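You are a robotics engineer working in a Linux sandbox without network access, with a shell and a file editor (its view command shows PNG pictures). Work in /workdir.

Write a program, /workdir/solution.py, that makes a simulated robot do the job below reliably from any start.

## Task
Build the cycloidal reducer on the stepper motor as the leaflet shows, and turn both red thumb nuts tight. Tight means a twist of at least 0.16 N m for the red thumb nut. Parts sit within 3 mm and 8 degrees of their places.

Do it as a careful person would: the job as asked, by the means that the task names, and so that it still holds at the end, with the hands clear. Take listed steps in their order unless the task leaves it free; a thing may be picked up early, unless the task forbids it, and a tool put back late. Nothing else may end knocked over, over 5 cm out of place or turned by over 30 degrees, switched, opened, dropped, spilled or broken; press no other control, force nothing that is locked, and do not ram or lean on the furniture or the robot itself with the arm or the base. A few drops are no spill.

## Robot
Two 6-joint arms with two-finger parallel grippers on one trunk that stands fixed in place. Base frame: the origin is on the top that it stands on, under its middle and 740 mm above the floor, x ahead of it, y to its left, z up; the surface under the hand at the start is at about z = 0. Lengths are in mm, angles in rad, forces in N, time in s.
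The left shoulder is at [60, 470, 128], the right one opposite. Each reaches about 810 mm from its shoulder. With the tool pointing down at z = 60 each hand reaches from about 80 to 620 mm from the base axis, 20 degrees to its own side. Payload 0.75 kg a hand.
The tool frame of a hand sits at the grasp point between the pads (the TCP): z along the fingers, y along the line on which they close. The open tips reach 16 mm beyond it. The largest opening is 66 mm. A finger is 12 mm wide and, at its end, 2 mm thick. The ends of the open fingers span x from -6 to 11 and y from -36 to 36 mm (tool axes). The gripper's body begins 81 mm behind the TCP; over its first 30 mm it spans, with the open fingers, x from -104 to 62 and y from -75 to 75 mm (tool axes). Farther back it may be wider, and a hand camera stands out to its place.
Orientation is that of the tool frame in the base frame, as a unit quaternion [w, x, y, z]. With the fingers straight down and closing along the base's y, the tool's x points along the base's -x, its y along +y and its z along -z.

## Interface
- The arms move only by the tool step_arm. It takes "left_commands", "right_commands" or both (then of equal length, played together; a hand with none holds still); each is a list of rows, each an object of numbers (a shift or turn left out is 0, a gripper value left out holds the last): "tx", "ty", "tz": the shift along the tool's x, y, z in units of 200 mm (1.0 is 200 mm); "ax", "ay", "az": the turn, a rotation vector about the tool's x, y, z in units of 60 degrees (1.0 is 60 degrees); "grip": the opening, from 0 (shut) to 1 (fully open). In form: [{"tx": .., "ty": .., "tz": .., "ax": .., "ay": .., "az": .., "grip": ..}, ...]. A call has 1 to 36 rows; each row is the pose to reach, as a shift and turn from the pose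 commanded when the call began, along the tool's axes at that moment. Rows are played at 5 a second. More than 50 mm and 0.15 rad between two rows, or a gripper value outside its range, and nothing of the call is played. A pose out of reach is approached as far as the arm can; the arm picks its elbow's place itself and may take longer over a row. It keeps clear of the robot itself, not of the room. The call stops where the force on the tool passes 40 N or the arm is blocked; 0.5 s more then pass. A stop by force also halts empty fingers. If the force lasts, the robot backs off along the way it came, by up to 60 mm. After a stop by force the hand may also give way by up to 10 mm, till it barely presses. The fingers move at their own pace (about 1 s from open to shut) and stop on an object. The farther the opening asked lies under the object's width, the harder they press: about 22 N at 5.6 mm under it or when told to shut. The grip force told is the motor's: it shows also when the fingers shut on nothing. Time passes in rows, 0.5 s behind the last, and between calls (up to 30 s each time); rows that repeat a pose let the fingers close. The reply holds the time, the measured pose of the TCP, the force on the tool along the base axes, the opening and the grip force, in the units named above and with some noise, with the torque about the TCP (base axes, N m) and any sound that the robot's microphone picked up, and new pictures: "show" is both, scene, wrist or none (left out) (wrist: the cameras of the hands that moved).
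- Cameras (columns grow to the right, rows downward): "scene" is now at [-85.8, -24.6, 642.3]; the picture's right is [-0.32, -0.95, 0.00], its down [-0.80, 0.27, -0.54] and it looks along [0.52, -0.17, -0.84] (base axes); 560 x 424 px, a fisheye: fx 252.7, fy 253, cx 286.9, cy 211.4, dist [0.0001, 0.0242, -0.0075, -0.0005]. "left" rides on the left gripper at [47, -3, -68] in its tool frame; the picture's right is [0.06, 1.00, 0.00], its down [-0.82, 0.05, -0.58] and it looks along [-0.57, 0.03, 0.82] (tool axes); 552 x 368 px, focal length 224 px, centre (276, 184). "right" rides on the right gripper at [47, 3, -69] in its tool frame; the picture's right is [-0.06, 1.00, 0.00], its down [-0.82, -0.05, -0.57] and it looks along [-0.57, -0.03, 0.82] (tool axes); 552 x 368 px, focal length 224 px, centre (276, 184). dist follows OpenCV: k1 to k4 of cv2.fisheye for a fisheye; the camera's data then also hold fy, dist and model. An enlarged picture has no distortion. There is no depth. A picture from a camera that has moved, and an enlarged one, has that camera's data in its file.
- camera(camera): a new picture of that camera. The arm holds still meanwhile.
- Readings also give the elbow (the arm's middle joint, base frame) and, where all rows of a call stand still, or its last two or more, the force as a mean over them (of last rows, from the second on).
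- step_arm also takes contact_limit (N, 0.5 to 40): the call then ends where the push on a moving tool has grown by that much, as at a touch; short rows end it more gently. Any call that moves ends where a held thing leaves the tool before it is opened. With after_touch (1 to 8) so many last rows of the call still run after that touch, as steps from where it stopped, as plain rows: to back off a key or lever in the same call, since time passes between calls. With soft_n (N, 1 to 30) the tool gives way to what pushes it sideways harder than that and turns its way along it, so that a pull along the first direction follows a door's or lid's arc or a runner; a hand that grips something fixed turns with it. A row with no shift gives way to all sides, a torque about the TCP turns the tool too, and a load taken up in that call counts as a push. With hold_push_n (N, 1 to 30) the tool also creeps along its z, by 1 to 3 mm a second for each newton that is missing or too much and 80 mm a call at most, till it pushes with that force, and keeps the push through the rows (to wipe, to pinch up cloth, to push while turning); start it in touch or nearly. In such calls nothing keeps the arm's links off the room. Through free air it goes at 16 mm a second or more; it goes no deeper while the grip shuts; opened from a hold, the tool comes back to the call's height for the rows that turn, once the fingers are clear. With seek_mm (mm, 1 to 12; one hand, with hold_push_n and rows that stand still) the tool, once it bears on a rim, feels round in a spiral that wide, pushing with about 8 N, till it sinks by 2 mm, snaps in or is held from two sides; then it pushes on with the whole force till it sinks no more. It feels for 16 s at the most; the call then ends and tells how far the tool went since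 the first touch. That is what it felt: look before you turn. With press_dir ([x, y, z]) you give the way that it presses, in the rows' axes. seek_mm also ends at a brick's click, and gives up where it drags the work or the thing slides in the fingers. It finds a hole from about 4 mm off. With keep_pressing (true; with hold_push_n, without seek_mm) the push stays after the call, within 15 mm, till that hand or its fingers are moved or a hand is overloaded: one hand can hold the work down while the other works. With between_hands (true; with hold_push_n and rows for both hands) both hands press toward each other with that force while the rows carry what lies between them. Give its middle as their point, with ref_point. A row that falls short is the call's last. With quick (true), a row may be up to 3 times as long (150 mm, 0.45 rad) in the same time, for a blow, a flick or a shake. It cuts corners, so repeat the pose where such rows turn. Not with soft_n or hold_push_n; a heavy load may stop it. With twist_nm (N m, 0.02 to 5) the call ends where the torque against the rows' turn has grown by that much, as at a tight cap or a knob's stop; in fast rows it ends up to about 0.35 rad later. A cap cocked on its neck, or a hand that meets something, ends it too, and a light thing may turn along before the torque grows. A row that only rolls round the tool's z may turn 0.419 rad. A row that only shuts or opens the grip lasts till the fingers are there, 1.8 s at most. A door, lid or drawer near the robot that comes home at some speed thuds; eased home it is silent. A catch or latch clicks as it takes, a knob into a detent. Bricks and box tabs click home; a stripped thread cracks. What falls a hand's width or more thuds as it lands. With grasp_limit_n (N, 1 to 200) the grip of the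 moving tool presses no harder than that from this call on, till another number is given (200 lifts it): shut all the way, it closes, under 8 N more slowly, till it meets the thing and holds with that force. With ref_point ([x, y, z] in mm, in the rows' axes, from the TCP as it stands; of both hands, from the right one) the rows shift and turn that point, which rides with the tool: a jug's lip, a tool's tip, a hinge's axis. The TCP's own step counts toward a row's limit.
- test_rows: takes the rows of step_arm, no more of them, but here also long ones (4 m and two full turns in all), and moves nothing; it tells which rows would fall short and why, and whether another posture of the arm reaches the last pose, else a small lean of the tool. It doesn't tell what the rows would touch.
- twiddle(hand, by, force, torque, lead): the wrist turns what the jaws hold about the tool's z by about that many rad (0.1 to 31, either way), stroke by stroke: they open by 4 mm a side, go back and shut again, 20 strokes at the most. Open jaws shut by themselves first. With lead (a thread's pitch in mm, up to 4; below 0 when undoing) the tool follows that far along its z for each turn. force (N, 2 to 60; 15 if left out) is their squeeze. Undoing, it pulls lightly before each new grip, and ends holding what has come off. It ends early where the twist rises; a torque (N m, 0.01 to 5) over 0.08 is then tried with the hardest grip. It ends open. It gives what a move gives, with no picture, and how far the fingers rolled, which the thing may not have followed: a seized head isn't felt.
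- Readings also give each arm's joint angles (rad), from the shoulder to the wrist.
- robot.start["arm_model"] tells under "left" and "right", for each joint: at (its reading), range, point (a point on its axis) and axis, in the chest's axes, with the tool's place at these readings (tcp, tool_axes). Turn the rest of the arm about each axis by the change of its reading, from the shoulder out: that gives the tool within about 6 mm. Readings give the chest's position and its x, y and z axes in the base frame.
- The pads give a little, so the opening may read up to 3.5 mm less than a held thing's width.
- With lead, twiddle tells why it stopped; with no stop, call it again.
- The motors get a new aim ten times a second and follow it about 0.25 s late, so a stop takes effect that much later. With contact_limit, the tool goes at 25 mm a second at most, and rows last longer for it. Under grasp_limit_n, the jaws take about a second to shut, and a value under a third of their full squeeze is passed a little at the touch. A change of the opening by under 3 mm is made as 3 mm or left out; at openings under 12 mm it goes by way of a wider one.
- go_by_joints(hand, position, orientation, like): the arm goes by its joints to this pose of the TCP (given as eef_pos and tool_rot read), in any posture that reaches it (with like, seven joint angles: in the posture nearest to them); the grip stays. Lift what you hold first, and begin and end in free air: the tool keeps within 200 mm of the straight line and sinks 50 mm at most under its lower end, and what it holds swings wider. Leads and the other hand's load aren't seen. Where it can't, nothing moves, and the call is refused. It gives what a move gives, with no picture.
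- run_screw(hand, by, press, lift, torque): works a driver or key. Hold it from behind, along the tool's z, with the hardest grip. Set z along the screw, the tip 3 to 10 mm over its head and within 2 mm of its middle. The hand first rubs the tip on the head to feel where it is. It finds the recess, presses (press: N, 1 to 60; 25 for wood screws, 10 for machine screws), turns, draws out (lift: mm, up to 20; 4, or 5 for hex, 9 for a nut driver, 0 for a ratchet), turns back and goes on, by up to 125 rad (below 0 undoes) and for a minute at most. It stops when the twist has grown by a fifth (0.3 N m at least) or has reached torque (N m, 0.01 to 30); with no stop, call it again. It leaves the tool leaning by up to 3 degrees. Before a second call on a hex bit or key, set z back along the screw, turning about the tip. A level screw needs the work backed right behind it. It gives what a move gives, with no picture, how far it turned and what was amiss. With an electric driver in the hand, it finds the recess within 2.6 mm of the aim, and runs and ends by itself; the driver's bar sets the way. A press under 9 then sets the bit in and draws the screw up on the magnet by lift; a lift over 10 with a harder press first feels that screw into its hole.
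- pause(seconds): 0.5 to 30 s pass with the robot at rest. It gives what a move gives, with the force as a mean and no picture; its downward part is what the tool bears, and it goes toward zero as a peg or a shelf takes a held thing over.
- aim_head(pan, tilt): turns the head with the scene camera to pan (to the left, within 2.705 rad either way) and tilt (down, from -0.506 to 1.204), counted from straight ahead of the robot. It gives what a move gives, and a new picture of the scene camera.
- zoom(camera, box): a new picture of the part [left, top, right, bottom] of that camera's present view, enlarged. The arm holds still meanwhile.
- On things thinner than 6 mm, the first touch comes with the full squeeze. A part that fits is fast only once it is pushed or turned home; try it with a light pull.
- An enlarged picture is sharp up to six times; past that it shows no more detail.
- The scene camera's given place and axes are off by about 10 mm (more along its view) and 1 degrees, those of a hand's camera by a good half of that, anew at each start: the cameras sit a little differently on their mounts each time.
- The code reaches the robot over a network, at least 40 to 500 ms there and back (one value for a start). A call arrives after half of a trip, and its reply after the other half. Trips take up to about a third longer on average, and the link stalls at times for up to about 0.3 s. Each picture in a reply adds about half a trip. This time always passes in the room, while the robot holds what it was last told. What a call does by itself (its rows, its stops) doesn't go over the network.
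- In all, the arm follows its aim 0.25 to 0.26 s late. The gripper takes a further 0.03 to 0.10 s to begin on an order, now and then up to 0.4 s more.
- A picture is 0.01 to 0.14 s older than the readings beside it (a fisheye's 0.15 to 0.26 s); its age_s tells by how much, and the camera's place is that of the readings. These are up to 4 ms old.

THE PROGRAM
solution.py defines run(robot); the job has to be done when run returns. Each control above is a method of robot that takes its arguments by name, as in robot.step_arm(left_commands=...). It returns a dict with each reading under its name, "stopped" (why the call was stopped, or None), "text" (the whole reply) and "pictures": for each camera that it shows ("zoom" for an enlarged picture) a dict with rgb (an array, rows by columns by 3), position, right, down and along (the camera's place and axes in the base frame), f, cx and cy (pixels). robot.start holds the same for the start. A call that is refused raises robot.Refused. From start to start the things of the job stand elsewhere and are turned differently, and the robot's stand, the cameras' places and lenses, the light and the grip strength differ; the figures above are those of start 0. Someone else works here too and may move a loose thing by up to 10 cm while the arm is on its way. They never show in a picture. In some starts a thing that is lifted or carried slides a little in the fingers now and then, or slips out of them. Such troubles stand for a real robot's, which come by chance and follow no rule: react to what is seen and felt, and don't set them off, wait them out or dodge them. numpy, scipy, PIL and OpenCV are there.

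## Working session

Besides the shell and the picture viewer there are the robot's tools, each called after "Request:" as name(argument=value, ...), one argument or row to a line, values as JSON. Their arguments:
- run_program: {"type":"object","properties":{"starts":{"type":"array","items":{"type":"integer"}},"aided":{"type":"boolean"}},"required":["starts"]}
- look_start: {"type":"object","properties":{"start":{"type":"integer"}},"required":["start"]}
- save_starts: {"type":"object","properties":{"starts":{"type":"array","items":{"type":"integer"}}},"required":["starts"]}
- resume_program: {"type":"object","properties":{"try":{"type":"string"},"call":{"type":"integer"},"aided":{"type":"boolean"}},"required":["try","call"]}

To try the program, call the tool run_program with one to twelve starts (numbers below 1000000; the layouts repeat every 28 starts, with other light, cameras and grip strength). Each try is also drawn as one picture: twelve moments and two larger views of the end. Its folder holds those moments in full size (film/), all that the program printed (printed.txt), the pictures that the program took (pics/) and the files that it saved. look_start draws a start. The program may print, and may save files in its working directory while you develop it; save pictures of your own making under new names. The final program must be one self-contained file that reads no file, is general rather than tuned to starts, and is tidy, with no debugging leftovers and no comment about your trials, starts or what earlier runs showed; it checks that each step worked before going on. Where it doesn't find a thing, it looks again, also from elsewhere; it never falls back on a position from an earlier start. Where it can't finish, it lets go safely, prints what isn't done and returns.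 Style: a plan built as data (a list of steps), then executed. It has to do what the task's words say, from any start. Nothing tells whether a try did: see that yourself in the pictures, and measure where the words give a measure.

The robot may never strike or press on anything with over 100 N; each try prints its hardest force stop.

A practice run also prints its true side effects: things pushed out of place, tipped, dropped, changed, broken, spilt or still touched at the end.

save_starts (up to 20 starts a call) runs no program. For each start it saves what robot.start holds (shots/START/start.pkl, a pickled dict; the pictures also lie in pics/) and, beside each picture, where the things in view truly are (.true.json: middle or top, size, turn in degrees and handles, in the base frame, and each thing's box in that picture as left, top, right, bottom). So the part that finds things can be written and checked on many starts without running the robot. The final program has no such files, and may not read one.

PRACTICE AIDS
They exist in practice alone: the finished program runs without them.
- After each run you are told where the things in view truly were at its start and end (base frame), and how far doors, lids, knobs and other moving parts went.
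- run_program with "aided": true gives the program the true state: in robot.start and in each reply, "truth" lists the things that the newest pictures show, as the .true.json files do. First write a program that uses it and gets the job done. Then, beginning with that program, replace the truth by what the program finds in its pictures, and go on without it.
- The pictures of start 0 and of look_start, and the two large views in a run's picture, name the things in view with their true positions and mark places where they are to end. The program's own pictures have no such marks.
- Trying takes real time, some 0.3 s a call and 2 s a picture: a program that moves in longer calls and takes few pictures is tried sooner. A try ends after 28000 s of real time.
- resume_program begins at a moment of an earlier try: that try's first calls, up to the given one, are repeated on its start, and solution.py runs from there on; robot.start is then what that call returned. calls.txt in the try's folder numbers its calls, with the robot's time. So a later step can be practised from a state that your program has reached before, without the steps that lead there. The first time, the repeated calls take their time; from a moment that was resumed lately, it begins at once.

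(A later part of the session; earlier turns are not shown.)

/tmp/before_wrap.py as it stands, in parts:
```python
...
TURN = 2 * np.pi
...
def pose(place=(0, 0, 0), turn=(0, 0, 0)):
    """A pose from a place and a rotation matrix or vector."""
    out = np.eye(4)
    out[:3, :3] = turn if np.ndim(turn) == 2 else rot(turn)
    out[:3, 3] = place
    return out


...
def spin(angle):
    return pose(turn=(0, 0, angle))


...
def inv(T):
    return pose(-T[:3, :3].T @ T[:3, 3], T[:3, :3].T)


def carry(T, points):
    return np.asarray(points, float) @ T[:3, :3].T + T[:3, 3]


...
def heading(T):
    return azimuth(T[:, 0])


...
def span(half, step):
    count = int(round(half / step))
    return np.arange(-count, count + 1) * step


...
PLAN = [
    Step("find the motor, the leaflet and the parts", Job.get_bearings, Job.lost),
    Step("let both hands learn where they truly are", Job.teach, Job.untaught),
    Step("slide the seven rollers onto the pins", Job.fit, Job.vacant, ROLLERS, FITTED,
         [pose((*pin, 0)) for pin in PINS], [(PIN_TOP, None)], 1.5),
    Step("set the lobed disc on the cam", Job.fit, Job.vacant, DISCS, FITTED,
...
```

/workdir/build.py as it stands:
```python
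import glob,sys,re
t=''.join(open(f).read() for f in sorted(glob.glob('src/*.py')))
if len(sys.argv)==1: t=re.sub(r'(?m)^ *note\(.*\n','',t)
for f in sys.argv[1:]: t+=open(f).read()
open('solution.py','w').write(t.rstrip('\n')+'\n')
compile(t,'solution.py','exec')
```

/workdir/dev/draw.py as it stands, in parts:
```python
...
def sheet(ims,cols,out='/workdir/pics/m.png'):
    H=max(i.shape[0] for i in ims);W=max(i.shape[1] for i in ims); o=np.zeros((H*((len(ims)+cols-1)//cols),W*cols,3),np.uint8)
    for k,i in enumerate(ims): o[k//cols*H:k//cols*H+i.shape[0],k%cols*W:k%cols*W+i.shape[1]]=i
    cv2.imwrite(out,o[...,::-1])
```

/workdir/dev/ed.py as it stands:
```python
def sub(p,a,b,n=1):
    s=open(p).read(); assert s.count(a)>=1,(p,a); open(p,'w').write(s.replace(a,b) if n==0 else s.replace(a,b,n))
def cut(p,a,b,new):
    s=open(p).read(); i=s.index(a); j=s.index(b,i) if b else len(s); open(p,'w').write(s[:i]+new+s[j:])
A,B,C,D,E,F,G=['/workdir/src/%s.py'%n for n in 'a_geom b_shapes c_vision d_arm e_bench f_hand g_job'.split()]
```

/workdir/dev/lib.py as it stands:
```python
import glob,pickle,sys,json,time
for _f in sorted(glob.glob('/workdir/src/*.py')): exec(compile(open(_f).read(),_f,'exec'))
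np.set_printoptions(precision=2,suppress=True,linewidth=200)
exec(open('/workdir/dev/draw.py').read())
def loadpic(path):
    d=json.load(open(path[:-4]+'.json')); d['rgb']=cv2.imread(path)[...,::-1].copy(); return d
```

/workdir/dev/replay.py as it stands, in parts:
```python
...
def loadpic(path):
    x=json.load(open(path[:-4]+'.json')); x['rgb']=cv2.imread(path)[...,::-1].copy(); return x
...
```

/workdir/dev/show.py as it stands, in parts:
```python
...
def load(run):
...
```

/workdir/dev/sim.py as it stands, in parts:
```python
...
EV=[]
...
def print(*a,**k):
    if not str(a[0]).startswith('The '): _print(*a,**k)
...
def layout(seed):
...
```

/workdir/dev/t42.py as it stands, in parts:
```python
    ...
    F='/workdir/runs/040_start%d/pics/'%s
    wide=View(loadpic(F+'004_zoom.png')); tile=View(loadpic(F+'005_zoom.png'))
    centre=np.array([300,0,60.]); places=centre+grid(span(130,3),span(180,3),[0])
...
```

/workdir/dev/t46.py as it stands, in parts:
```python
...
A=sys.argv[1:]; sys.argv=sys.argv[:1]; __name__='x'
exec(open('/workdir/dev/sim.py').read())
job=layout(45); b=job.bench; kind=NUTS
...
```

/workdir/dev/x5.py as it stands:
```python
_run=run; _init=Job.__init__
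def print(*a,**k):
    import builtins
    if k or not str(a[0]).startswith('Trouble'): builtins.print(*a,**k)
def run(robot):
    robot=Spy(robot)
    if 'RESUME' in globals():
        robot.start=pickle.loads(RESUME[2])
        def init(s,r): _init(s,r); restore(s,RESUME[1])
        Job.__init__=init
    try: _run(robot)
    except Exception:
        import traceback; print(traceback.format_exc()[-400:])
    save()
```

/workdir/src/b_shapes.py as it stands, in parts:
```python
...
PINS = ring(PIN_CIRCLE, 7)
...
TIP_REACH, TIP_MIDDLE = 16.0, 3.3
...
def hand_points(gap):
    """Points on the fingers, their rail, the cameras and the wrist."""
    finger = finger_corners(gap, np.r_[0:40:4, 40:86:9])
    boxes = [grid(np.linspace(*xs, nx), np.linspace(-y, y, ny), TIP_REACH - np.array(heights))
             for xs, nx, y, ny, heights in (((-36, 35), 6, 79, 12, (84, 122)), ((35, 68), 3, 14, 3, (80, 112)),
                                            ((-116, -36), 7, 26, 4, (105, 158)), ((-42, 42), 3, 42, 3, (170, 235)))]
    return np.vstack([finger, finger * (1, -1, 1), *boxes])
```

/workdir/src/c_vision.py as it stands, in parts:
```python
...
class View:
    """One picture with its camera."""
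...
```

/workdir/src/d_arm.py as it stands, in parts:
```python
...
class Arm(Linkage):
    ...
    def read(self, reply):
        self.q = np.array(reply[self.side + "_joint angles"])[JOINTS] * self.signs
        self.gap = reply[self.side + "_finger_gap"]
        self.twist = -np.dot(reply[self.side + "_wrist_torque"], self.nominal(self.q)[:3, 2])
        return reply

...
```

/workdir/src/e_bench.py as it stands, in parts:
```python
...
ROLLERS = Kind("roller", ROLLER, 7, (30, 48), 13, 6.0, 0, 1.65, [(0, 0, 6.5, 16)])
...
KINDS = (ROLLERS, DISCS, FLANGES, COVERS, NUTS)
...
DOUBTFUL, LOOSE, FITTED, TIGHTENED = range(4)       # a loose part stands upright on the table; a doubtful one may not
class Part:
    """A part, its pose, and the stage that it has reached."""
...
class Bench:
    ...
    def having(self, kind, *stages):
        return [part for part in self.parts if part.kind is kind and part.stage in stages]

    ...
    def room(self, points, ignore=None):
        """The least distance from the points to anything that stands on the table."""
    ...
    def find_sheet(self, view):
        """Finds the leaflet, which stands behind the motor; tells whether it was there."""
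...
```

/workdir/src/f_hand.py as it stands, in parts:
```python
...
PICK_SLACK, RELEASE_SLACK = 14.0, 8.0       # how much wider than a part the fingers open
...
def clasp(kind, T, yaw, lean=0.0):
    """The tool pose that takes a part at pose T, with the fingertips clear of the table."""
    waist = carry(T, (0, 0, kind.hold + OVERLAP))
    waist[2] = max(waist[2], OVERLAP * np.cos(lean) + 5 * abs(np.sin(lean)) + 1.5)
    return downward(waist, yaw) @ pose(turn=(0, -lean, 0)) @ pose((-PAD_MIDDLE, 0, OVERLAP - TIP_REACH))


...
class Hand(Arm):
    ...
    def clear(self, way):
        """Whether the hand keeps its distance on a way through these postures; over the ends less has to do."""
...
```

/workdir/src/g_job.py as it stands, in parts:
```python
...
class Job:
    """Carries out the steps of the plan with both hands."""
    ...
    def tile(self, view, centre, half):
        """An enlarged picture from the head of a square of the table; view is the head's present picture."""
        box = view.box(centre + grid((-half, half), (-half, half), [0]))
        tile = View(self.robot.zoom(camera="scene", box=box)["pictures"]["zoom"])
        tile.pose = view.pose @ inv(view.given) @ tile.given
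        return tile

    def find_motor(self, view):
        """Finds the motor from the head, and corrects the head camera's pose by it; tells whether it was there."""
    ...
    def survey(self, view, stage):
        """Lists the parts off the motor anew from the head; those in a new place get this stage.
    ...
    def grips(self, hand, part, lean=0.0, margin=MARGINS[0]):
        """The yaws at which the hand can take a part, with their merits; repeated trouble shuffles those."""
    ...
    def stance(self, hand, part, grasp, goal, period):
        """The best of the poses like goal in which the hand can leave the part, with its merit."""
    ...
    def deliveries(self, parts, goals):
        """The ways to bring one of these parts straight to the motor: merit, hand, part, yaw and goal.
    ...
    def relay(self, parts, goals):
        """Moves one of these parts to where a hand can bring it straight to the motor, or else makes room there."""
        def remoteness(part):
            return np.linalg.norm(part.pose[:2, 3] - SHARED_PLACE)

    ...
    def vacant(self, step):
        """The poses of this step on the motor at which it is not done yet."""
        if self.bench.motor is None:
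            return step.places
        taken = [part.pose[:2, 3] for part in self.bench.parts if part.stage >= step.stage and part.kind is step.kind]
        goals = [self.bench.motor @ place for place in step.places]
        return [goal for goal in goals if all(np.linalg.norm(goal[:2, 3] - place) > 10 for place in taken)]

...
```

View /workdir/pics/m.png

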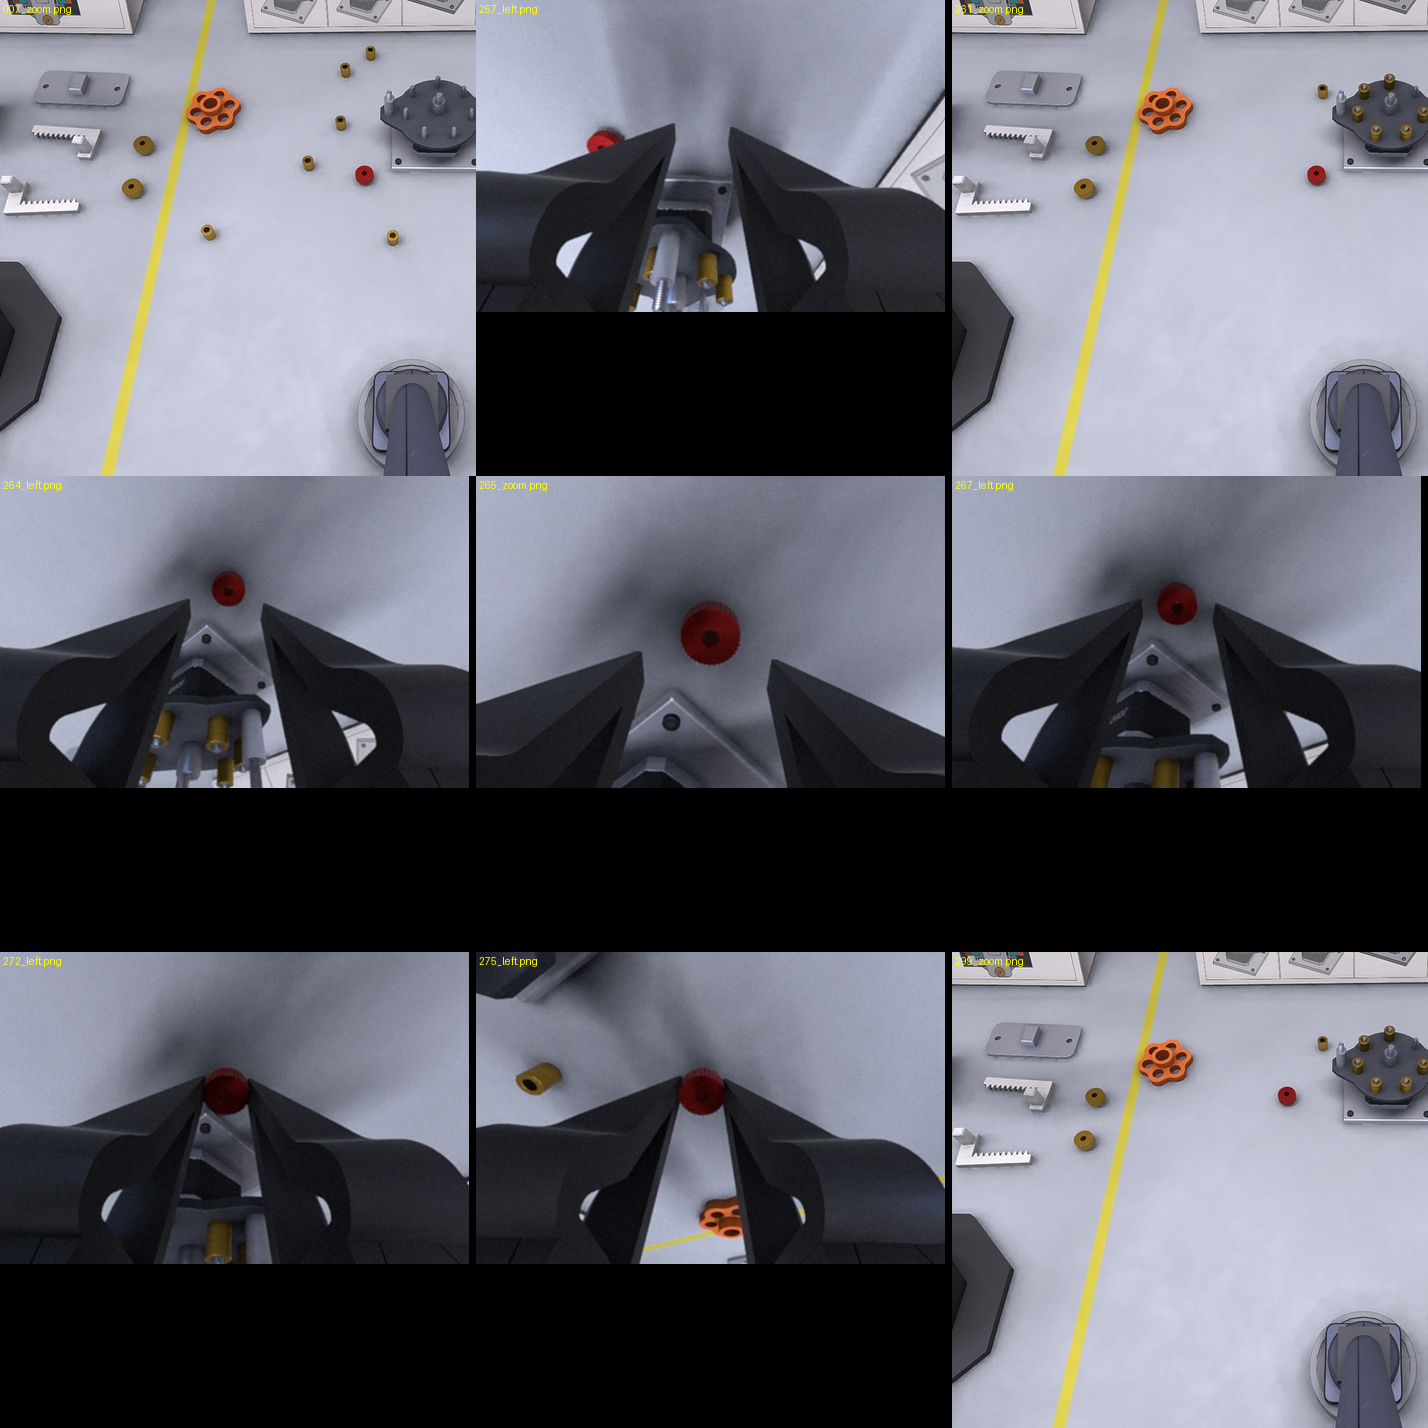

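```bash
cd /workdir && cat > dev/t47.py <<'E'
import sys
A=sys.argv[1:]; sys.argv=sys.argv[:1]; __name__='x'
exec(open('/workdir/dev/sim.py').read())
job=layout(0); b=job.bench
F='/workdir/runs/046_start25/pics/'
class Cam:
    def __init__(s,files): s.f=list(files)
    def zoom(s,**k): return dict(pictures=dict(zoom=loadpic(F+s.f.pop(0))))
job.robot=Cam(['004_zoom.png','005_zoom.png','006_zoom.png','007_zoom.png','008_zoom.png','261_zoom.png','262_zoom.png'])
b.parts=[]; view=View(loadpic(F+'003_scene.png')); job.find_motor(view); b.find_sheet(job.tile(view,(480,0,0),330)); job.survey(view,LOOSE)
show=lambda:print([(p.kind.name[:3],p.stage,*p.pose[:2,3].round().astype(int).tolist()) for p in b.parts])
print(b.motor[:3,3],b.sheet[:3,3],heading(b.sheet),b.border); show()
b.parts=[p for p in b.parts if p.kind is not ROLLERS]+[Part(ROLLERS,b.motor@pose((*p,0)),FITTED) for p in PINS[:6]]
view=View(loadpic(F+'260_scene.png')); view.pose=job.head_error@view.given; job.survey(view,LOOSE); show()
goals=job.vacant(PLAN[2]); parts=b.having(ROLLERS,LOOSE); print([g[:2,3] for g in goals])
for h in job.hands:
    print(h.side,[(round(l,2),len(list(job.grips(h,parts[0],l)))) for l in span(.75,.15)])
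    print('stance',job.stance(h,parts[0],inv(clasp(ROLLERS,parts[0].pose,0))@parts[0].pose,goals[0],0)[0])
    body=hand_points(ROLLERS.width+RELEASE_SLACK); grasp=inv(clasp(ROLLERS,parts[0].pose,0))@parts[0].pose
    print([round(b.room(carry(goals[0]@spin(t)@inv(grasp),body[body[:,2]<TIP_REACH-2]),parts[0]),1) for t in np.arange(24)*TURN/24])
print(len(list(job.deliveries(parts,goals))))
EV.clear(); job.relay(parts,goals); print(EV)
E
python3 dev/t47.py 2>&1 | sed 's/np.float64//g'
```

```text
[346.6  -27.07  60.  ] [525.6  18.    0. ] 0.025 [ -0.   287.75]
[('rol', 1, 480, 57), ('rol', 1, 450, 89), ('rol', 1, 216, 231), ('rol', 1, 307, 126), ('rol', 1, 366, 90), ('rol', 1, 211, 23), ('rol', 1, 388, 283), ('lob', 1, 383, 251), ('red', 1, 292, 58), ('rol', 1, 296, -130), ('out', 1, 82, -127), ('red', 1, 405, -139), ('cov', 1, 367, -270)]
[('rol', 2, 385, -27), ('rol', 2, 370, 3), ('rol', 2, 338, 10), ('rol', 2, 312, -11), ('rol', 2, 312, -44), ('rol', 2, 338, -64), ('rol', 1, 416, 55), ('rol', 1, 387, 282), ('lob', 1, 383, 251), ('red', 1, 292, 58), ('out', 1, 82, -127), ('red', 1, 405, -139), ('cov', 1, 367, -270)]
[array([370.27, -56.8 ])]
left [((-0.75), 0), ((-0.6), 5), ((-0.45), 6), ((-0.3), 8), ((-0.15), 20), ((0.0), 20), ((0.15), 15), ((0.3), 10), ((0.45), 7), ((0.6), 7), ((0.75), 7)]
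stance None
[(6.0), (4.3), (6.5), (6.9), (4.5), (4.1), (6.0), (4.1), (3.8), (4.5), (4.1), (1.5), (4.1), (4.1), (7.0), (6.7), (4.4), (6.0), (6.0), (1.3), (3.9), (4.1), (4.1), (3.0)]
right [((-0.75), 0), ((-0.6), 0), ((-0.45), 0), ((-0.3), 0), ((-0.15), 0), ((0.0), 0), ((0.15), 0), ((0.3), 0), ((0.45), 0), ((0.6), 0), ((0.75), 0)]
stance 3.7180686233843
[(6.0), (4.3), (6.5), (6.9), (4.5), (4.1), (6.0), (4.1), (3.8), (4.5), (4.1), (1.5), (4.1), (4.1), (7.0), (6.7), (4.4), (6.0), (6.0), (1.3), (3.9), (4.1), (4.1), (3.0)]
0
['~lrol(415,54)l0.00>(192,0)']
```

```bash
cd /workdir; grep -n "def relay" -A16 src/g_job.py; for d in runs/037_* runs/039_* runs/042_*; do echo -n "${d##*/}: "; grep -E " (round|tight) " $d/log.txt | awk '{printf "%s%s%.2f ", $2, ($3=="tight"?"=":":"), $4}'; python3 - $d <<'E'
import pickle,sys,numpy as np
L=pickle.load(open(sys.argv[1]+'/log.pkl','rb'))[1]
print('grip',[round(max(r.get(s+'_grasp_force',0) for _,_,r in L),1) for s in('left','right')])
E
done
```

```text
244:    def relay(self, parts, goals):
245-        """Moves one of these parts to where a hand can bring it straight to the motor, or else makes room there."""
246-        def remoteness(part):
247-            return np.linalg.norm(part.pose[:2, 3] - SHARED_PLACE)
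248-
249-        others = [part for part in sorted(self.bench.parts, key=remoteness)
250-                  if part.stage == LOOSE and part not in parts and remoteness(part) < 160]
251-        if not (any(self.shift(part, lambda moved: any(self.deliveries([moved], goals)), 0.0, margin)
252-                    for margin in MARGINS for part in parts)
253-                or any(self.shift(part, lambda moved: remoteness(moved) > 180) for part in others)):
254-            raise Trouble("no %s can be reached" % parts[0].kind.name)
255-
256-    def retrieve(self, part, goals):
257-        """Accepts a fallen part that sits at one of the goals; any other is put on the table, more nearly upright."""
258-        def can_rise(moved):
259-            return slant(moved.pose) < 1 or any(clasp(moved.kind, moved.pose, yaw, lean)[:, 2] @ moved.pose[:, 2] < 0
260-                                                for hand in self.hands for lean in (-0.6, 0.6)
037_start66: l:0.24 l:0.28 l=0.28 r:0.26 r=0.26 grip [28.7, 28.7]
037_start67: r:0.31 r=0.31 l:0.26 l=0.26 grip [34.0, 33.8]
037_start68: r:0.31 r=0.31 l:0.27 l=0.27 grip [34.0, 33.9]
037_start69: l:0.27 l=0.27 r:0.27 r=0.27 grip [33.6, 33.9]
037_start84: r:0.21 r:0.25 r=0.25 l:0.20 l:0.20 l:0.22 l=0.22 grip [23.1, 22.7]
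037_start85: l:0.26 l=0.26 r:0.29 r=0.29 grip [33.7, 33.6]
037_start86: r:0.26 r=0.26 l:0.25 l=0.25 grip [26.9, 26.8]
037_start87: l:0.27 l=0.27 r:0.27 r=0.27 grip [33.8, 33.8]
037_start88: l:0.25 l=0.25 r:0.34 r=0.34 grip [33.6, 33.9]
037_start89: r:0.26 r=0.26 r:0.26 r=0.26 grip [32.5, 32.8]
037_start90: l:0.26 l=0.26 r:0.23 r:0.23 r:0.25 r=0.25 grip [24.9, 24.8]
037_start91: r:0.21 r:0.20 r:0.21 r=0.21 l:0.22 l:0.21 l:0.19 l=0.22 grip [22.0, 21.7]
039_start112: r:0.27 r=0.27 l:0.26 l=0.26 grip [33.7, 33.8]
039_start113: l:0.27 l=0.27 r:0.29 r=0.29 grip [31.8, 31.9]
039_start114: r:0.27 r=0.27 l:0.27 l=0.27 grip [33.6, 33.8]
039_start115: l:0.29 l=0.29 r:0.26 r=0.26 grip [33.9, 33.8]
039_start116: l:0.25 l=0.25 r:0.21 r:0.23 r:0.22 r=0.23 grip [24.9, 24.8]
039_start117: r:0.28 r=0.28 r:0.31 r=0.31 grip [30.6, 30.8]
039_start92: l:0.32 l=0.32 r:0.29 r=0.29 grip [30.7, 31.0]
039_start93: l:0.28 l=0.28 r:0.32 r=0.32 grip [33.9, 33.7]
039_start94: l:0.24 l:0.18 l:0.19 l=0.24 r:0.21 r:0.23 r:0.25 r=0.25 grip [22.9, 22.8]
039_start95: r:0.26 r=0.26 l:0.27 l=0.27 grip [33.7, 33.8]
039_start96: l:0.28 l=0.28 r:0.27 r=0.27 grip [33.8, 33.7]
039_start97: l:0.21 l:0.30 l=0.30 r:0.28 r=0.28 grip [33.7, 33.8]
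042_start16: r:0.29 r=0.29 l:0.26 l=0.26 grip [33.8, 33.7]
042_start17: l:0.27 l=0.27 r:0.24 r=0.24 grip [22.7, 22.7]
042_start21: r:0.26 r=0.26 r:0.30 r=0.30 grip [33.5, 33.8]
042_start23: r:0.24 r:0.17 r:0.19 r=0.24 l:0.26 l=0.26 grip [23.9, 23.7]
042_start45: l:0.27 l=0.27 r:0.27 r=0.27 grip [33.8, 33.7]
```

```bash
cd /workdir && cat > dev/t48.py <<'E'
import sys,re,numpy as np
for d in sys.argv[1:]:
    cur=[];print(d)
    for l in open('/workdir/runs/%s/log.txt'%d):
        w=l.split()
        if len(w)>3 and w[2]=='twist': cur.append((float(w[3]),float(w[4]),float(w[-1])))
        if len(w)>3 and w[2]=='round':
            c=np.array(cur); f=c[:6,0].mean(); t=c[6:,0]-f
            print(' ',w[1],'fric %.2f |'%f,' | '.join(' '.join('%3d'%round(100*v) for v in t[i:i+5])+' g%.1f'%c[6+i:11+i,2].mean() for i in range(0,len(t),5)),' best',w[3][:4]); cur=[]
E
python3 dev/t48.py 037_start91 037_start84 039_start94 042_start23 042_start17
```

```text
037_start91
  r fric 0.08 |   1   9  16  21  25 g20.2 |  18  13  12  11   8 g21.2 |   7   2   3   1   2 g21.3  best 0.21
  r fric 0.07 |  -3  -6  -5  10  19 g20.4 |  18  23  17  16  19 g20.8 |   7  11   9  10   4 g21.4  best 0.20
  r fric 0.07 |   4   1   2  -4  -8 g20.9 |  12  16  18  24  20 g20.3 |  20  18  12  12  16 g21.3  best 0.21
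  l fric 0.09 |  -2  -3  -1   9  15 g20.4 |  22  24  20  16  16 g20.5 |   9  16   8  10   9 g21.3  best 0.22
  l fric 0.09 |   3   4  -1   0  -2 g21.1 | -10   8  18  22  18 g20.2 |  18  20  18  14  15 g21.2  best 0.20
  l fric 0.09 |   8   7   5   8  -1 g21.3 |  -2 -12  -1   9  19 g20.3 |  21  16  20  12  15 g20.9  best 0.19
037_start84
  r fric 0.09 |  -4  -2  -5  -3   9 g20.6 |  20  20  20  20  24 g20.5 |   9  22  15   8  14 g21.5  best 0.21
  r fric 0.10 |   1   1   1   6  -2 g21.2 |   1  12  20  26  28 g20.1 |  17  17  15  17  12 g21.2  best 0.24
  l fric 0.09 |  16  20  18  22  20 g20.2 |  13  16  14  15  14 g21.2 |   1   5   3   2   2 g21.2  best 0.20
  l fric 0.06 |  -3  -4  -2   7  15 g20.4 |  22  21  18  19  17 g20.8 |  14   7  10   6   7 g21.4  best 0.20
  l fric 0.07 |   4   1  -1  -4  -6 g20.8 |  15  25  19  22  17 g20.5 |  19  11  18  11  12 g21.5  best 0.21
039_start94
  l fric 0.06 |  15  11  10   5  10 g21.4 |   2  -5  -3   6  20 g20.4 |  19  27  26  19  19 g20.6  best 0.23
  l fric 0.08 |  21  19  13   9   9 g21.3 |   7   4   1   2   1 g21.1 |  -2  13  10  17  27 g20.1  best 0.17
  l fric 0.08 |  23  20  14  18  15 g20.9 |  14   6  -4   4   1 g21.4 |  -2  -8   1   9  22 g20.3  best 0.19
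  r fric 0.07 |   9   5   3   3  -3 g21.3 |  -2   6  11  16  18 g20.0 |  22  22  18  15  14 g21.0  best 0.20
  r fric 0.07 |  16  10   5   4   5 g21.4 |  -6  -6  -6   5  20 g20.3 |  24  24  22  20  22 g20.5  best 0.23
  r fric 0.07 |  19  15  10  11  10 g21.4 |   6   2   2  -5  -4 g20.8 |  18  26  28  21  23 g20.2  best 0.24
042_start23
  r fric 0.10 |  16  10   7   7   2 g21.3 |   5  -6  -2  -5   6 g20.4 |  23  22  24  26  22 g20.2  best 0.23
  r fric 0.11 |  19  16  15  14  13 g20.9 |   7  11   4   3   1 g21.3 |  -7  -8 -13   3  14 g20.3  best 0.16
  r fric 0.10 |  22  19  16  18  17 g20.5 |  17  14  11   9  14 g21.3 |   1   2  -6  -6   1 g20.6  best 0.18
  l fric 0.09 |  14  12  13   5   3 g21.3 |  -4  -5  -1   7  23 g20.2 |  24  26  26  26 g20.2  best 0.25
042_start17
  l fric 0.06 |   4   3  -5  -1  12 g20.5 |  27  24  29 g20.2  best 0.27
  r fric 0.10 |  11  16   8  14   8 g21.4 |  -2   1  -2 -10   8 g20.6 |  19  25  23  24  23 g20.3  best 0.24
```

```bash
cd /workdir && cat > dev/t49.py <<'E'
import sys,re,pickle,numpy as np
for d in sys.argv[1:]:
    L=pickle.load(open('/workdir/runs/%s/log.pkl'%d,'rb'))[1]; cur=[];print(d)
    for l in open('/workdir/runs/%s/log.txt'%d):
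        w=l.split()
        if len(w)>3 and w[2]=='twist':
            r=L[int(w[0][1:-1])][2]; p=np.array(r[('left' if w[1]=='l' else 'right')+'_eef_pos'])
            N=[t for t in r.get('truth',[]) if t['name']=='red thumb nut']; N=min(N,key=lambda t:np.linalg.norm(t['centre']-p),default=None)
            cur.append((float(w[3]),N['yaw'] if N else np.nan))
        if len(w)>3 and w[2]=='round':
            c=np.array(cur); f=c[:6,0].mean()
            print(' ',w[1],' '.join('%d/%.0f'%(round(100*(v-f)),y) for v,y in c[5:])); cur=[]
E
python3 dev/t49.py 037_start91 042_start23 039_start96 039_start112
```

```text
037_start91
  r -1/140 1/140 9/140 16/140 21/139 25/138 18/138 13/138 12/138 11/138 8/137 7/137 2/137 3/137 1/137 2/137
  r 3/137 -3/138 -6/138 -5/138 10/138 19/137 18/137 23/137 17/137 16/136 19/136 7/136 11/136 9/136 10/136 4/136
  r -2/136 4/136 1/136 2/136 -4/136 -8/136 12/136 16/136 18/136 24/135 20/135 20/135 18/135 12/135 12/135 16/135
  l 0/66 -2/66 -3/66 -1/67 9/67 15/66 22/64 24/63 20/62 16/62 16/61 9/61 16/61 8/61 10/61 9/61
  l 2/61 3/61 4/61 -1/61 0/61 -2/61 -10/61 8/61 18/61 22/61 18/60 18/60 20/60 18/60 14/60 15/59
  l -3/59 8/59 7/59 5/59 8/59 -1/59 -2/59 -12/60 -1/60 9/60 19/59 21/59 16/59 20/59 12/58 15/58
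042_start23
  r 0/-146 16/-147 10/-147 7/-147 7/-147 2/-147 5/-147 -6/-147 -2/-147 -5/-147 6/-147 23/-149 22/-150 24/-151 26/-153 22/-154
  r -4/-154 19/-154 16/-154 15/-155 14/-155 13/-155 7/-155 11/-155 4/-155 3/-155 1/-155 -7/-155 -8/-155 -13/-155 3/-155 14/-155
  r 4/-155 22/-155 19/-156 16/-156 18/-156 17/-156 17/-156 14/-156 11/-156 9/-156 14/-156 1/-156 2/-156 -6/-156 -6/-156 1/-156
  l 2/-53 14/-53 12/-54 13/-54 5/-54 3/-54 -4/-54 -5/-54 -1/-53 7/-53 23/-54 24/-56 26/-58 26/-60 26/-60
039_start96
  l 4/-79 16/-79 18/-79 14/-80 12/-80 6/-80 1/-80 -4/-80 -7/-80 -9/-80 3/-80 26/-81 30/-82 30/-84
  r 0/-135 4/-135 -8/-135 -12/-135 1/-135 15/-135 30/-137 37/-138
039_start112
  r -2/91 -4/91 -6/91 -8/91 -8/91 -8/91 21/90 18/89 20/87 28/86 26/84 26/84
  l 1/50 15/48 19/46 24/44 25/43 27/41 23/41 23/40 27/40 14/40 21/40 12/39 11/39 7/39 5/39 -1/39
```

```bash
cd /workdir && python3 - <<'E'
exec(open('/workdir/dev/ed.py').read())
sub(G,'''        """Moves one of these parts to where a hand can bring it straight to the motor, or else makes room there."""
''','''        """Moves one of these parts to where a hand can bring it straight to the motor, or else makes room there.

        Parts that cannot be had become doubtful: a closer look may show that they are not what they seemed.
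        """
''')
sub(G,'''remoteness(moved) > 180) for part in others)):
''','''remoteness(moved) > 180) for part in others)):
            for part in parts:
                part.stage = DOUBTFUL
''')
E
cat > dev/t50.py <<'E'
# head survey on all stored starts: counts per kind (phantoms / hidden parts)
import sys
A=sys.argv[1:]; sys.argv=sys.argv[:1]; __name__='x'
exec(open('/workdir/dev/sim.py').read())
class Cam:
    def __init__(s,F,files): s.F=F; s.f=list(files)
    def zoom(s,**k): return dict(pictures=dict(zoom=loadpic(s.F+s.f.pop(0))))
for d in sorted(sum((glob.glob('/workdir/runs/%s_start*'%a) for a in A),[])):
    F=d+'/pics/'; job=Job(R); b=job.bench
    job.robot=Cam(F,['%03d_zoom.png'%i for i in range(4,9)])
    view=View(loadpic(F+'003_scene.png')); job.find_motor(view); b.find_sheet(job.tile(view,(480,0,0),330)); job.survey(view,LOOSE)
    n=[len(b.having(k,LOOSE)) for k in KINDS]
    print(d[-8:],'' if n==[7,1,1,1,2] else n,end='; ',flush=True)
E
(python3 dev/t50.py 037 039 042 > /tmp/a.txt & python3 dev/t50.py 040 046 033 036 > /tmp/b.txt & wait); cat /tmp/a.txt /tmp/b.txt
```

```text
Traceback (most recent call last):
  File "/workdir/dev/t50.py", line 11, in <module>
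    view=View(loadpic(F+'003_scene.png')); job.find_motor(view); b.find_sheet(job.tile(view,(480,0,0),330)); job.survey(view,LOOSE)
                                           ~~~~~~~~~~~~~~^^^^^^
  File "/workdir/src/g_job.py", line 38, in find_motor
    tile = self.tile(view, guess[:3, 3] * (1, 1, 0), 130)
  File "/workdir/src/g_job.py", line 28, in tile
    tile = View(self.robot.zoom(camera="scene", box=box)["pictures"]["zoom"])
                ~~~~~~~~~~~~~~~^^^^^^^^^^^^^^^^^^^^^^^^^
  File "/workdir/dev/t50.py", line 7, in zoom
    def zoom(s,**k): return dict(pictures=dict(zoom=loadpic(s.F+s.f.pop(0))))
                                                    ~~~~~~~^^^^^^^^^^^^^^^^
  File "<string>", line 6, in loadpic
FileNotFoundError: [Errno 2] No such file or directory: '/workdir/runs/037_start66/pics/005_zoom.json'
Traceback (most recent call last):
  File "/workdir/dev/t50.py", line 11, in <module>
    view=View(loadpic(F+'003_scene.png')); job.find_motor(view); b.find_sheet(job.tile(view,(480,0,0),330)); job.survey(view,LOOSE)
                                                                                                             ~~~~~~~~~~^^^^^^^^^^^^
  File "/workdir/src/g_job.py", line 67, in survey
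    tiles = [self.tile(view, (260, y, 0), 230) for y in (170, -190)]
             ~~~~~~~~~^^^^^^^^^^^^^^^^^^^^^^^^
  File "/workdir/src/g_job.py", line 28, in tile
    tile = View(self.robot.zoom(camera="scene", box=box)["pictures"]["zoom"])
                ~~~~~~~~~~~~~~~^^^^^^^^^^^^^^^^^^^^^^^^^
  File "/workdir/dev/t50.py", line 7, in zoom
    def zoom(s,**k): return dict(pictures=dict(zoom=loadpic(s.F+s.f.pop(0))))
                                                    ~~~~~~~^^^^^^^^^^^^^^^^
  File "<string>", line 6, in loadpic
FileNotFoundError: [Errno 2] No such file or directory: '/workdir/runs/033_start28/pics/008_zoom.json'
```

```bash
cd /workdir && python3 - <<'E'
exec(open('/workdir/dev/ed.py').read())
S='/workdir/dev/t50.py'
sub(S,"""    job.robot=Cam(F,['%03d_zoom.png'%i for i in range(4,9)])
    view=View(loadpic(F+'003_scene.png'));""","""    if not os.path.exists(F+'008_zoom.json'): continue
    job.robot=Cam(F,['%03d_zoom.png'%i for i in range(4,9)])
    view=View(loadpic(F+'003_scene.png'));""")
sub(S,"import sys","import sys,os")
E
(python3 dev/t50.py 039 042 > /tmp/a.txt & python3 dev/t50.py 040 046 > /tmp/b.txt & wait); cat /tmp/a.txt /tmp/b.txt
```

```text
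start112 ; start113 ; start114 ; start115 ; start116 ; start117 ; _start92 ; _start93 ; _start94 ; _start95 ; _start96 ; _start97 ; _start16 ; _start21 ; _start23 ; _start45 ; _start14 ; _start15 ; _start16 ; _start17 ; _start18 ; _start19 ; _start20 ; _start21 ; _start22 [6, 1, 1, 1, 2]; _start23 ; start120 ; start121 ; start122 ; start123 ; start124 ; start125 ; start126 ; start127 ; _start24 ; _start25 [8, 1, 1, 1, 2]; _start26 ; _start27 ; 
```

```bash
cd /workdir && python3 build.py dev/head.py dev/x5.py
```

```text
(no output)
```

Request:
run_program(
  starts=[25,53,123,125,127],
  aided=true,
)

```text
start 25: the program ran to its end; ended at 1403 s after 793 calls; force stops 0; side effects: none; picture: runs/047_start25/film.png
truly, at the start (base frame, mm): roller middle [350.0, 88.0, 8.0], turned 23.0 degrees; roller middle [291.0, 124.0, 8.0], turned -21.0 degrees; roller middle [435.0, 87.0, 8.0], turned 165.0 degrees; roller middle [280.0, -133.0, 8.0], turned 153.0 degrees; roller middle [464.0, 55.0, 8.0], turned 148.0 degrees; lobed disc middle [370.0, 250.0, 10.0], turned -163.0 degrees; output flange middle [68.0, -131.0, 24.0], turned -91.0 degrees; cover middle [353.0, -275.0, 8.0], turned 96.0 degrees; red thumb nut middle [275.0, 56.0, 7.0], turned -94.0 degrees; red thumb nut middle [388.0, -141.0, 7.0], turned -20.0 degrees; brass thumb nut middle [315.0, 325.0, 7.0], turned 90.0 degrees; brass thumb nut middle [255.0, 325.0, 7.0], turned 90.0 degrees; leaflet middle [604.0, 16.0, 133.0], turned -88.0 degrees; toothed rack middle [321.0, 425.0, 16.0], turned 86.0 degrees; cover plate middle [405.0, 425.0, 9.0], turned -2.0 degrees; toothed rack middle [245.0, 424.0, 16.0], turned -87.0 degrees
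truly, at the end (base frame, mm): roller middle [354.0, -60.0, 68.0], turned 157.0 degrees; roller middle [296.0, -13.0, 68.0], turned -18.0 degrees; roller middle [354.0, 0.0, 68.0], turned 54.0 degrees; roller middle [321.0, 8.0, 68.0], turned -75.0 degrees; roller middle [368.0, -30.0, 68.0], turned 93.0 degrees; roller middle [321.0, -67.0, 68.0], turned -91.0 degrees; lobed disc middle [333.0, -30.0, 70.0], turned -60.0 degrees; output flange middle [330.0, -30.0, 87.0], turned 180.0 degrees; cover middle [330.0, -30.0, 94.0], turned 90.0 degrees; red thumb nut middle [330.0, 26.0, 97.0], turned -34.0 degrees; red thumb nut middle [330.0, -86.0, 97.0], turned -136.0 degrees; toothed rack middle [245.0, 424.0, 16.0], turned -87.0 degrees; toothed rack middle [321.0, 425.0, 16.0], turned 86.0 degrees; brass thumb nut middle [255.0, 325.0, 7.0], turned 90.0 degrees; brass thumb nut middle [315.0, 325.0, 7.0], turned 90.0 degrees; cover plate middle [405.0, 425.0, 9.0], turned -2.0 degrees
The right hand has tightened a nut with 0.26 N m.
The left hand has tightened a nut with 0.29 N m.
The reducer is built, and both nuts are tight.

start 53: the program ran to its end; ended at 715 s after 443 calls; force stops 0; side effects: none; picture: runs/047_start53/film.png
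truly, at the start (base frame, mm): roller middle [350.0, 88.0, 8.0], turned 23.0 degrees; roller middle [291.0, 124.0, 8.0], turned -21.0 degrees; roller middle [435.0, 87.0, 8.0], turned 165.0 degrees; roller middle [280.0, -133.0, 8.0], turned 153.0 degrees; roller middle [464.0, 55.0, 8.0], turned 148.0 degrees; lobed disc middle [370.0, 250.0, 10.0], turned -163.0 degrees; output flange middle [68.0, -131.0, 24.0], turned -91.0 degrees; cover middle [353.0, -275.0, 8.0], turned 96.0 degrees; red thumb nut middle [275.0, 56.0, 7.0], turned -94.0 degrees; red thumb nut middle [388.0, -141.0, 7.0], turned -20.0 degrees; brass thumb nut middle [315.0, 325.0, 7.0], turned 90.0 degrees; brass thumb nut middle [255.0, 325.0, 7.0], turned 90.0 degrees; leaflet middle [604.0, 16.0, 133.0], turned -88.0 degrees; toothed rack middle [321.0, 425.0, 16.0], turned 86.0 degrees; cover plate middle [405.0, 425.0, 9.0], turned -2.0 degrees; toothed rack middle [245.0, 424.0, 16.0], turned -87.0 degrees
truly, at the end (base frame, mm): roller middle [295.0, -13.0, 68.0], turned -23.0 degrees; roller middle [354.0, 0.0, 68.0], turned 55.0 degrees; roller middle [321.0, 7.0, 68.0], turned -76.0 degrees; roller middle [295.0, -46.0, 68.0], turned 10.0 degrees; roller middle [369.0, -30.0, 68.0], turned 126.0 degrees; roller middle [321.0, -67.0, 68.0], turned -86.0 degrees; lobed disc middle [333.0, -29.0, 70.0], turned -61.0 degrees; output flange middle [248.0, -55.0, 22.0], turned -7.0 degrees; cover middle [353.0, -275.0, 8.0], turned 96.0 degrees; red thumb nut middle [275.0, 56.0, 7.0], turned -94.0 degrees; red thumb nut middle [388.0, -141.0, 7.0], turned -20.0 degrees; toothed rack middle [321.0, 425.0, 16.0], turned 86.0 degrees; toothed rack middle [245.0, 424.0, 16.0],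 turned -87.0 degrees; brass thumb nut middle [255.0, 325.0, 7.0], turned 90.0 degrees; cover plate middle [405.0, 425.0, 9.0], turned -2.0 degrees; leaflet middle [594.0, 590.0, 133.0], turned -90.0 degrees
Not done: set the output flange's pins into the disc.
Not done: lay the cover over the flange and the studs.
Not done: start both red thumb nuts on the studs.
Not done: turn both red thumb nuts tight.

start 123: the program ran to its end; ended at 1391 s after 819 calls; force stops 0; side effects: none; picture: runs/047_start123/film.png
truly, at the start (base frame, mm): roller middle [434.0, -126.0, 8.0], turned -37.0 degrees; roller middle [326.0, 225.0, 8.0], turned -51.0 degrees; roller middle [293.0, 87.0, 8.0], turned 103.0 degrees; lobed disc middle [420.0, 194.0, 10.0], turned 150.0 degrees; output flange middle [434.0, 9.0, 24.0], turned -8.0 degrees; cover middle [361.0, -180.0, 8.0], turned 92.0 degrees; red thumb nut middle [476.0, -313.0, 7.0], turned 86.0 degrees; red thumb nut middle [431.0, -67.0, 7.0], turned 116.0 degrees; brass thumb nut middle [315.0, 325.0, 7.0], turned 90.0 degrees; brass thumb nut middle [255.0, 325.0, 7.0], turned 90.0 degrees; leaflet middle [601.0, -61.0, 133.0], turned -88.0 degrees; toothed rack middle [321.0, 425.0, 16.0], turned 86.0 degrees; cover plate middle [405.0, 425.0, 9.0], turned -2.0 degrees; toothed rack middle [245.0, 424.0, 16.0], turned -87.0 degrees
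truly, at the end (base frame, mm): roller middle [321.0, 7.0, 68.0], turned -50.0 degrees; roller middle [368.0, -30.0, 68.0], turned -98.0 degrees; roller middle [296.0, -13.0, 68.0], turned 174.0 degrees; roller middle [321.0, -67.0, 68.0], turned 1.0 degrees; roller middle [354.0, -60.0, 68.0], turned -148.0 degrees; roller middle [353.0, 0.0, 68.0], turned 51.0 degrees; lobed disc middle [334.0, -30.0, 70.0], turned -59.0 degrees; output flange middle [330.0, -30.0, 87.0], turned -178.0 degrees; cover middle [330.0, -29.0, 94.0], turned 90.0 degrees; red thumb nut middle [330.0, -86.0, 97.0], turned -95.0 degrees; red thumb nut middle [330.0, 26.0, 97.0], turned -23.0 degrees; toothed rack middle [321.0, 425.0, 16.0], turned 86.0 degrees; brass thumb nut middle [315.0, 325.0, 7.0], turned 90.0 degrees; toothed rack middle [245.0, 424.0, 16.0], turned -87.0 degrees; brass thumb nut middle [255.0, 325.0, 7.0], turned 90.0 degrees; cover plate middle [405.0, 425.0, 9.0], turned -2.0 degrees
The right hand has tightened a nut with 0.29 N m.
The left hand has tightened a nut with 0.29 N m.
The reducer is built, and both nuts are tight.

start 125: the program ran to its end; ended at 1169 s after 749 calls; force stops 0; side effects: none; picture: runs/047_start125/film.png
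truly, at the start (base frame, mm): roller middle [402.0, -70.0, 8.0], turned 139.0 degrees; roller middle [389.0, 82.0, 8.0], turned -117.0 degrees; roller middle [248.0, -65.0, 8.0], turned -28.0 degrees; roller middle [417.0, 193.0, 8.0], turned 136.0 degrees; lobed disc middle [283.0, 214.0, 10.0], turned -158.0 degrees; output flange middle [263.0, -291.0, 24.0], turned -178.0 degrees; cover middle [368.0, -189.0, 8.0], turned -91.0 degrees; red thumb nut middle [123.0, 34.0, 7.0], turned -129.0 degrees; red thumb nut middle [121.0, -286.0, 7.0], turned 180.0 degrees; leaflet middle [546.0, -48.0, 133.0], turned -94.0 degrees; brass thumb nut middle [265.0, 375.0, 7.0], turned 90.0 degrees; brass thumb nut middle [205.0, 375.0, 7.0], turned 90.0 degrees; toothed rack middle [270.0, 476.0, 16.0], turned 86.0 degrees
truly, at the end (base frame, mm): roller middle [304.0, -10.0, 68.0], turned 6.0 degrees; roller middle [245.0, 36.0, 68.0], turned 41.0 degrees; roller middle [245.0, 3.0, 68.0], turned 152.0 degrees; roller middle [271.0, 57.0, 68.0], turned 134.0 degrees; roller middle [272.0, -17.0, 68.0], turned 36.0 degrees; roller middle [318.0, 20.0, 68.0], turned -81.0 degrees; roller middle [304.0, 50.0, 68.0], turned -23.0 degrees; lobed disc middle [283.0, 20.0, 70.0], turned -120.0 degrees; output flange middle [280.0, 20.0, 87.0], turned 178.0 degrees; cover middle [279.0, 19.0, 94.0], turned -90.0 degrees; red thumb nut middle [280.0, 76.0, 97.0], turned -78.0 degrees; red thumb nut middle [280.0, -36.0, 97.0], turned 130.0 degrees; brass thumb nut middle [265.0, 375.0, 7.0], turned 90.0 degrees; toothed rack middle [270.0, 476.0, 16.0], turned 86.0 degrees; brass thumb nut middle [205.0, 375.0, 7.0], turned 90.0 degrees; cover plate middle [355.0, 475.0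, 9.0], turned -2.0 degrees
The left hand has tightened a nut with 0.27 N m.
The right hand has tightened a nut with 0.26 N m.
The reducer is built, and both nuts are tight.

start 127: the program ran to its end; ended at 1312 s after 761 calls; force stops 0; side effects: none; picture: runs/047_start127/film.png
truly, at the start (base frame, mm): roller middle [439.0, 159.0, 8.0], turned 45.0 degrees; roller middle [406.0, 137.0, 8.0], turned -70.0 degrees; roller middle [421.0, 72.0, 8.0], turned 167.0 degrees; roller middle [94.0, 187.0, 8.0], turned 42.0 degrees; lobed disc middle [281.0, 131.0, 10.0], turned -156.0 degrees; output flange middle [172.0, -292.0, 24.0], turned 82.0 degrees; cover middle [377.0, -122.0, 8.0], turned -175.0 degrees; red thumb nut middle [457.0, 3.0, 7.0], turned 32.0 degrees; red thumb nut middle [250.0, -101.0, 7.0], turned -84.0 degrees; leaflet middle [613.0, 29.0, 133.0], turned -91.0 degrees; brass thumb nut middle [315.0, 375.0, 7.0], turned 90.0 degrees; brass thumb nut middle [255.0, 375.0, 7.0], turned 90.0 degrees; toothed rack middle [321.0, 475.0, 16.0], turned 86.0 degrees
truly, at the end (base frame, mm): roller middle [321.0, 57.0, 68.0], turned 35.0 degrees; roller middle [354.0, 49.0, 68.0], turned -68.0 degrees; roller middle [321.0, -18.0, 68.0], turned -156.0 degrees; roller middle [368.0, 20.0, 68.0], turned 112.0 degrees; roller middle [354.0, -10.0, 68.0], turned 126.0 degrees; lobed disc middle [332.0, 20.0, 70.0], turned -120.0 degrees; output flange middle [330.0, 19.0, 87.0], turned -60.0 degrees; cover middle [331.0, 19.0, 94.0], turned 90.0 degrees; red thumb nut middle [330.0, 76.0, 97.0], turned 117.0 degrees; red thumb nut middle [330.0, -36.0, 97.0], turned -91.0 degrees; brass thumb nut middle [315.0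, 375.0, 7.0], turned 90.0 degrees; toothed rack middle [321.0, 475.0, 16.0], turned 86.0 degrees; brass thumb nut middle [255.0, 375.0, 7.0], turned 90.0 degrees; toothed rack middle [245.0, 474.0, 16.0], turned -87.0 degrees; cover plate middle [405.0, 475.0, 9.0], turned -2.0 degrees; leaflet middle [594.0, 640.0, 133.0], turned -90.0 degrees
The left hand has tightened a nut with 0.26 N m.
The right hand has tightened a nut with 0.26 N m.
The reducer is built, and both nuts are tight.
```

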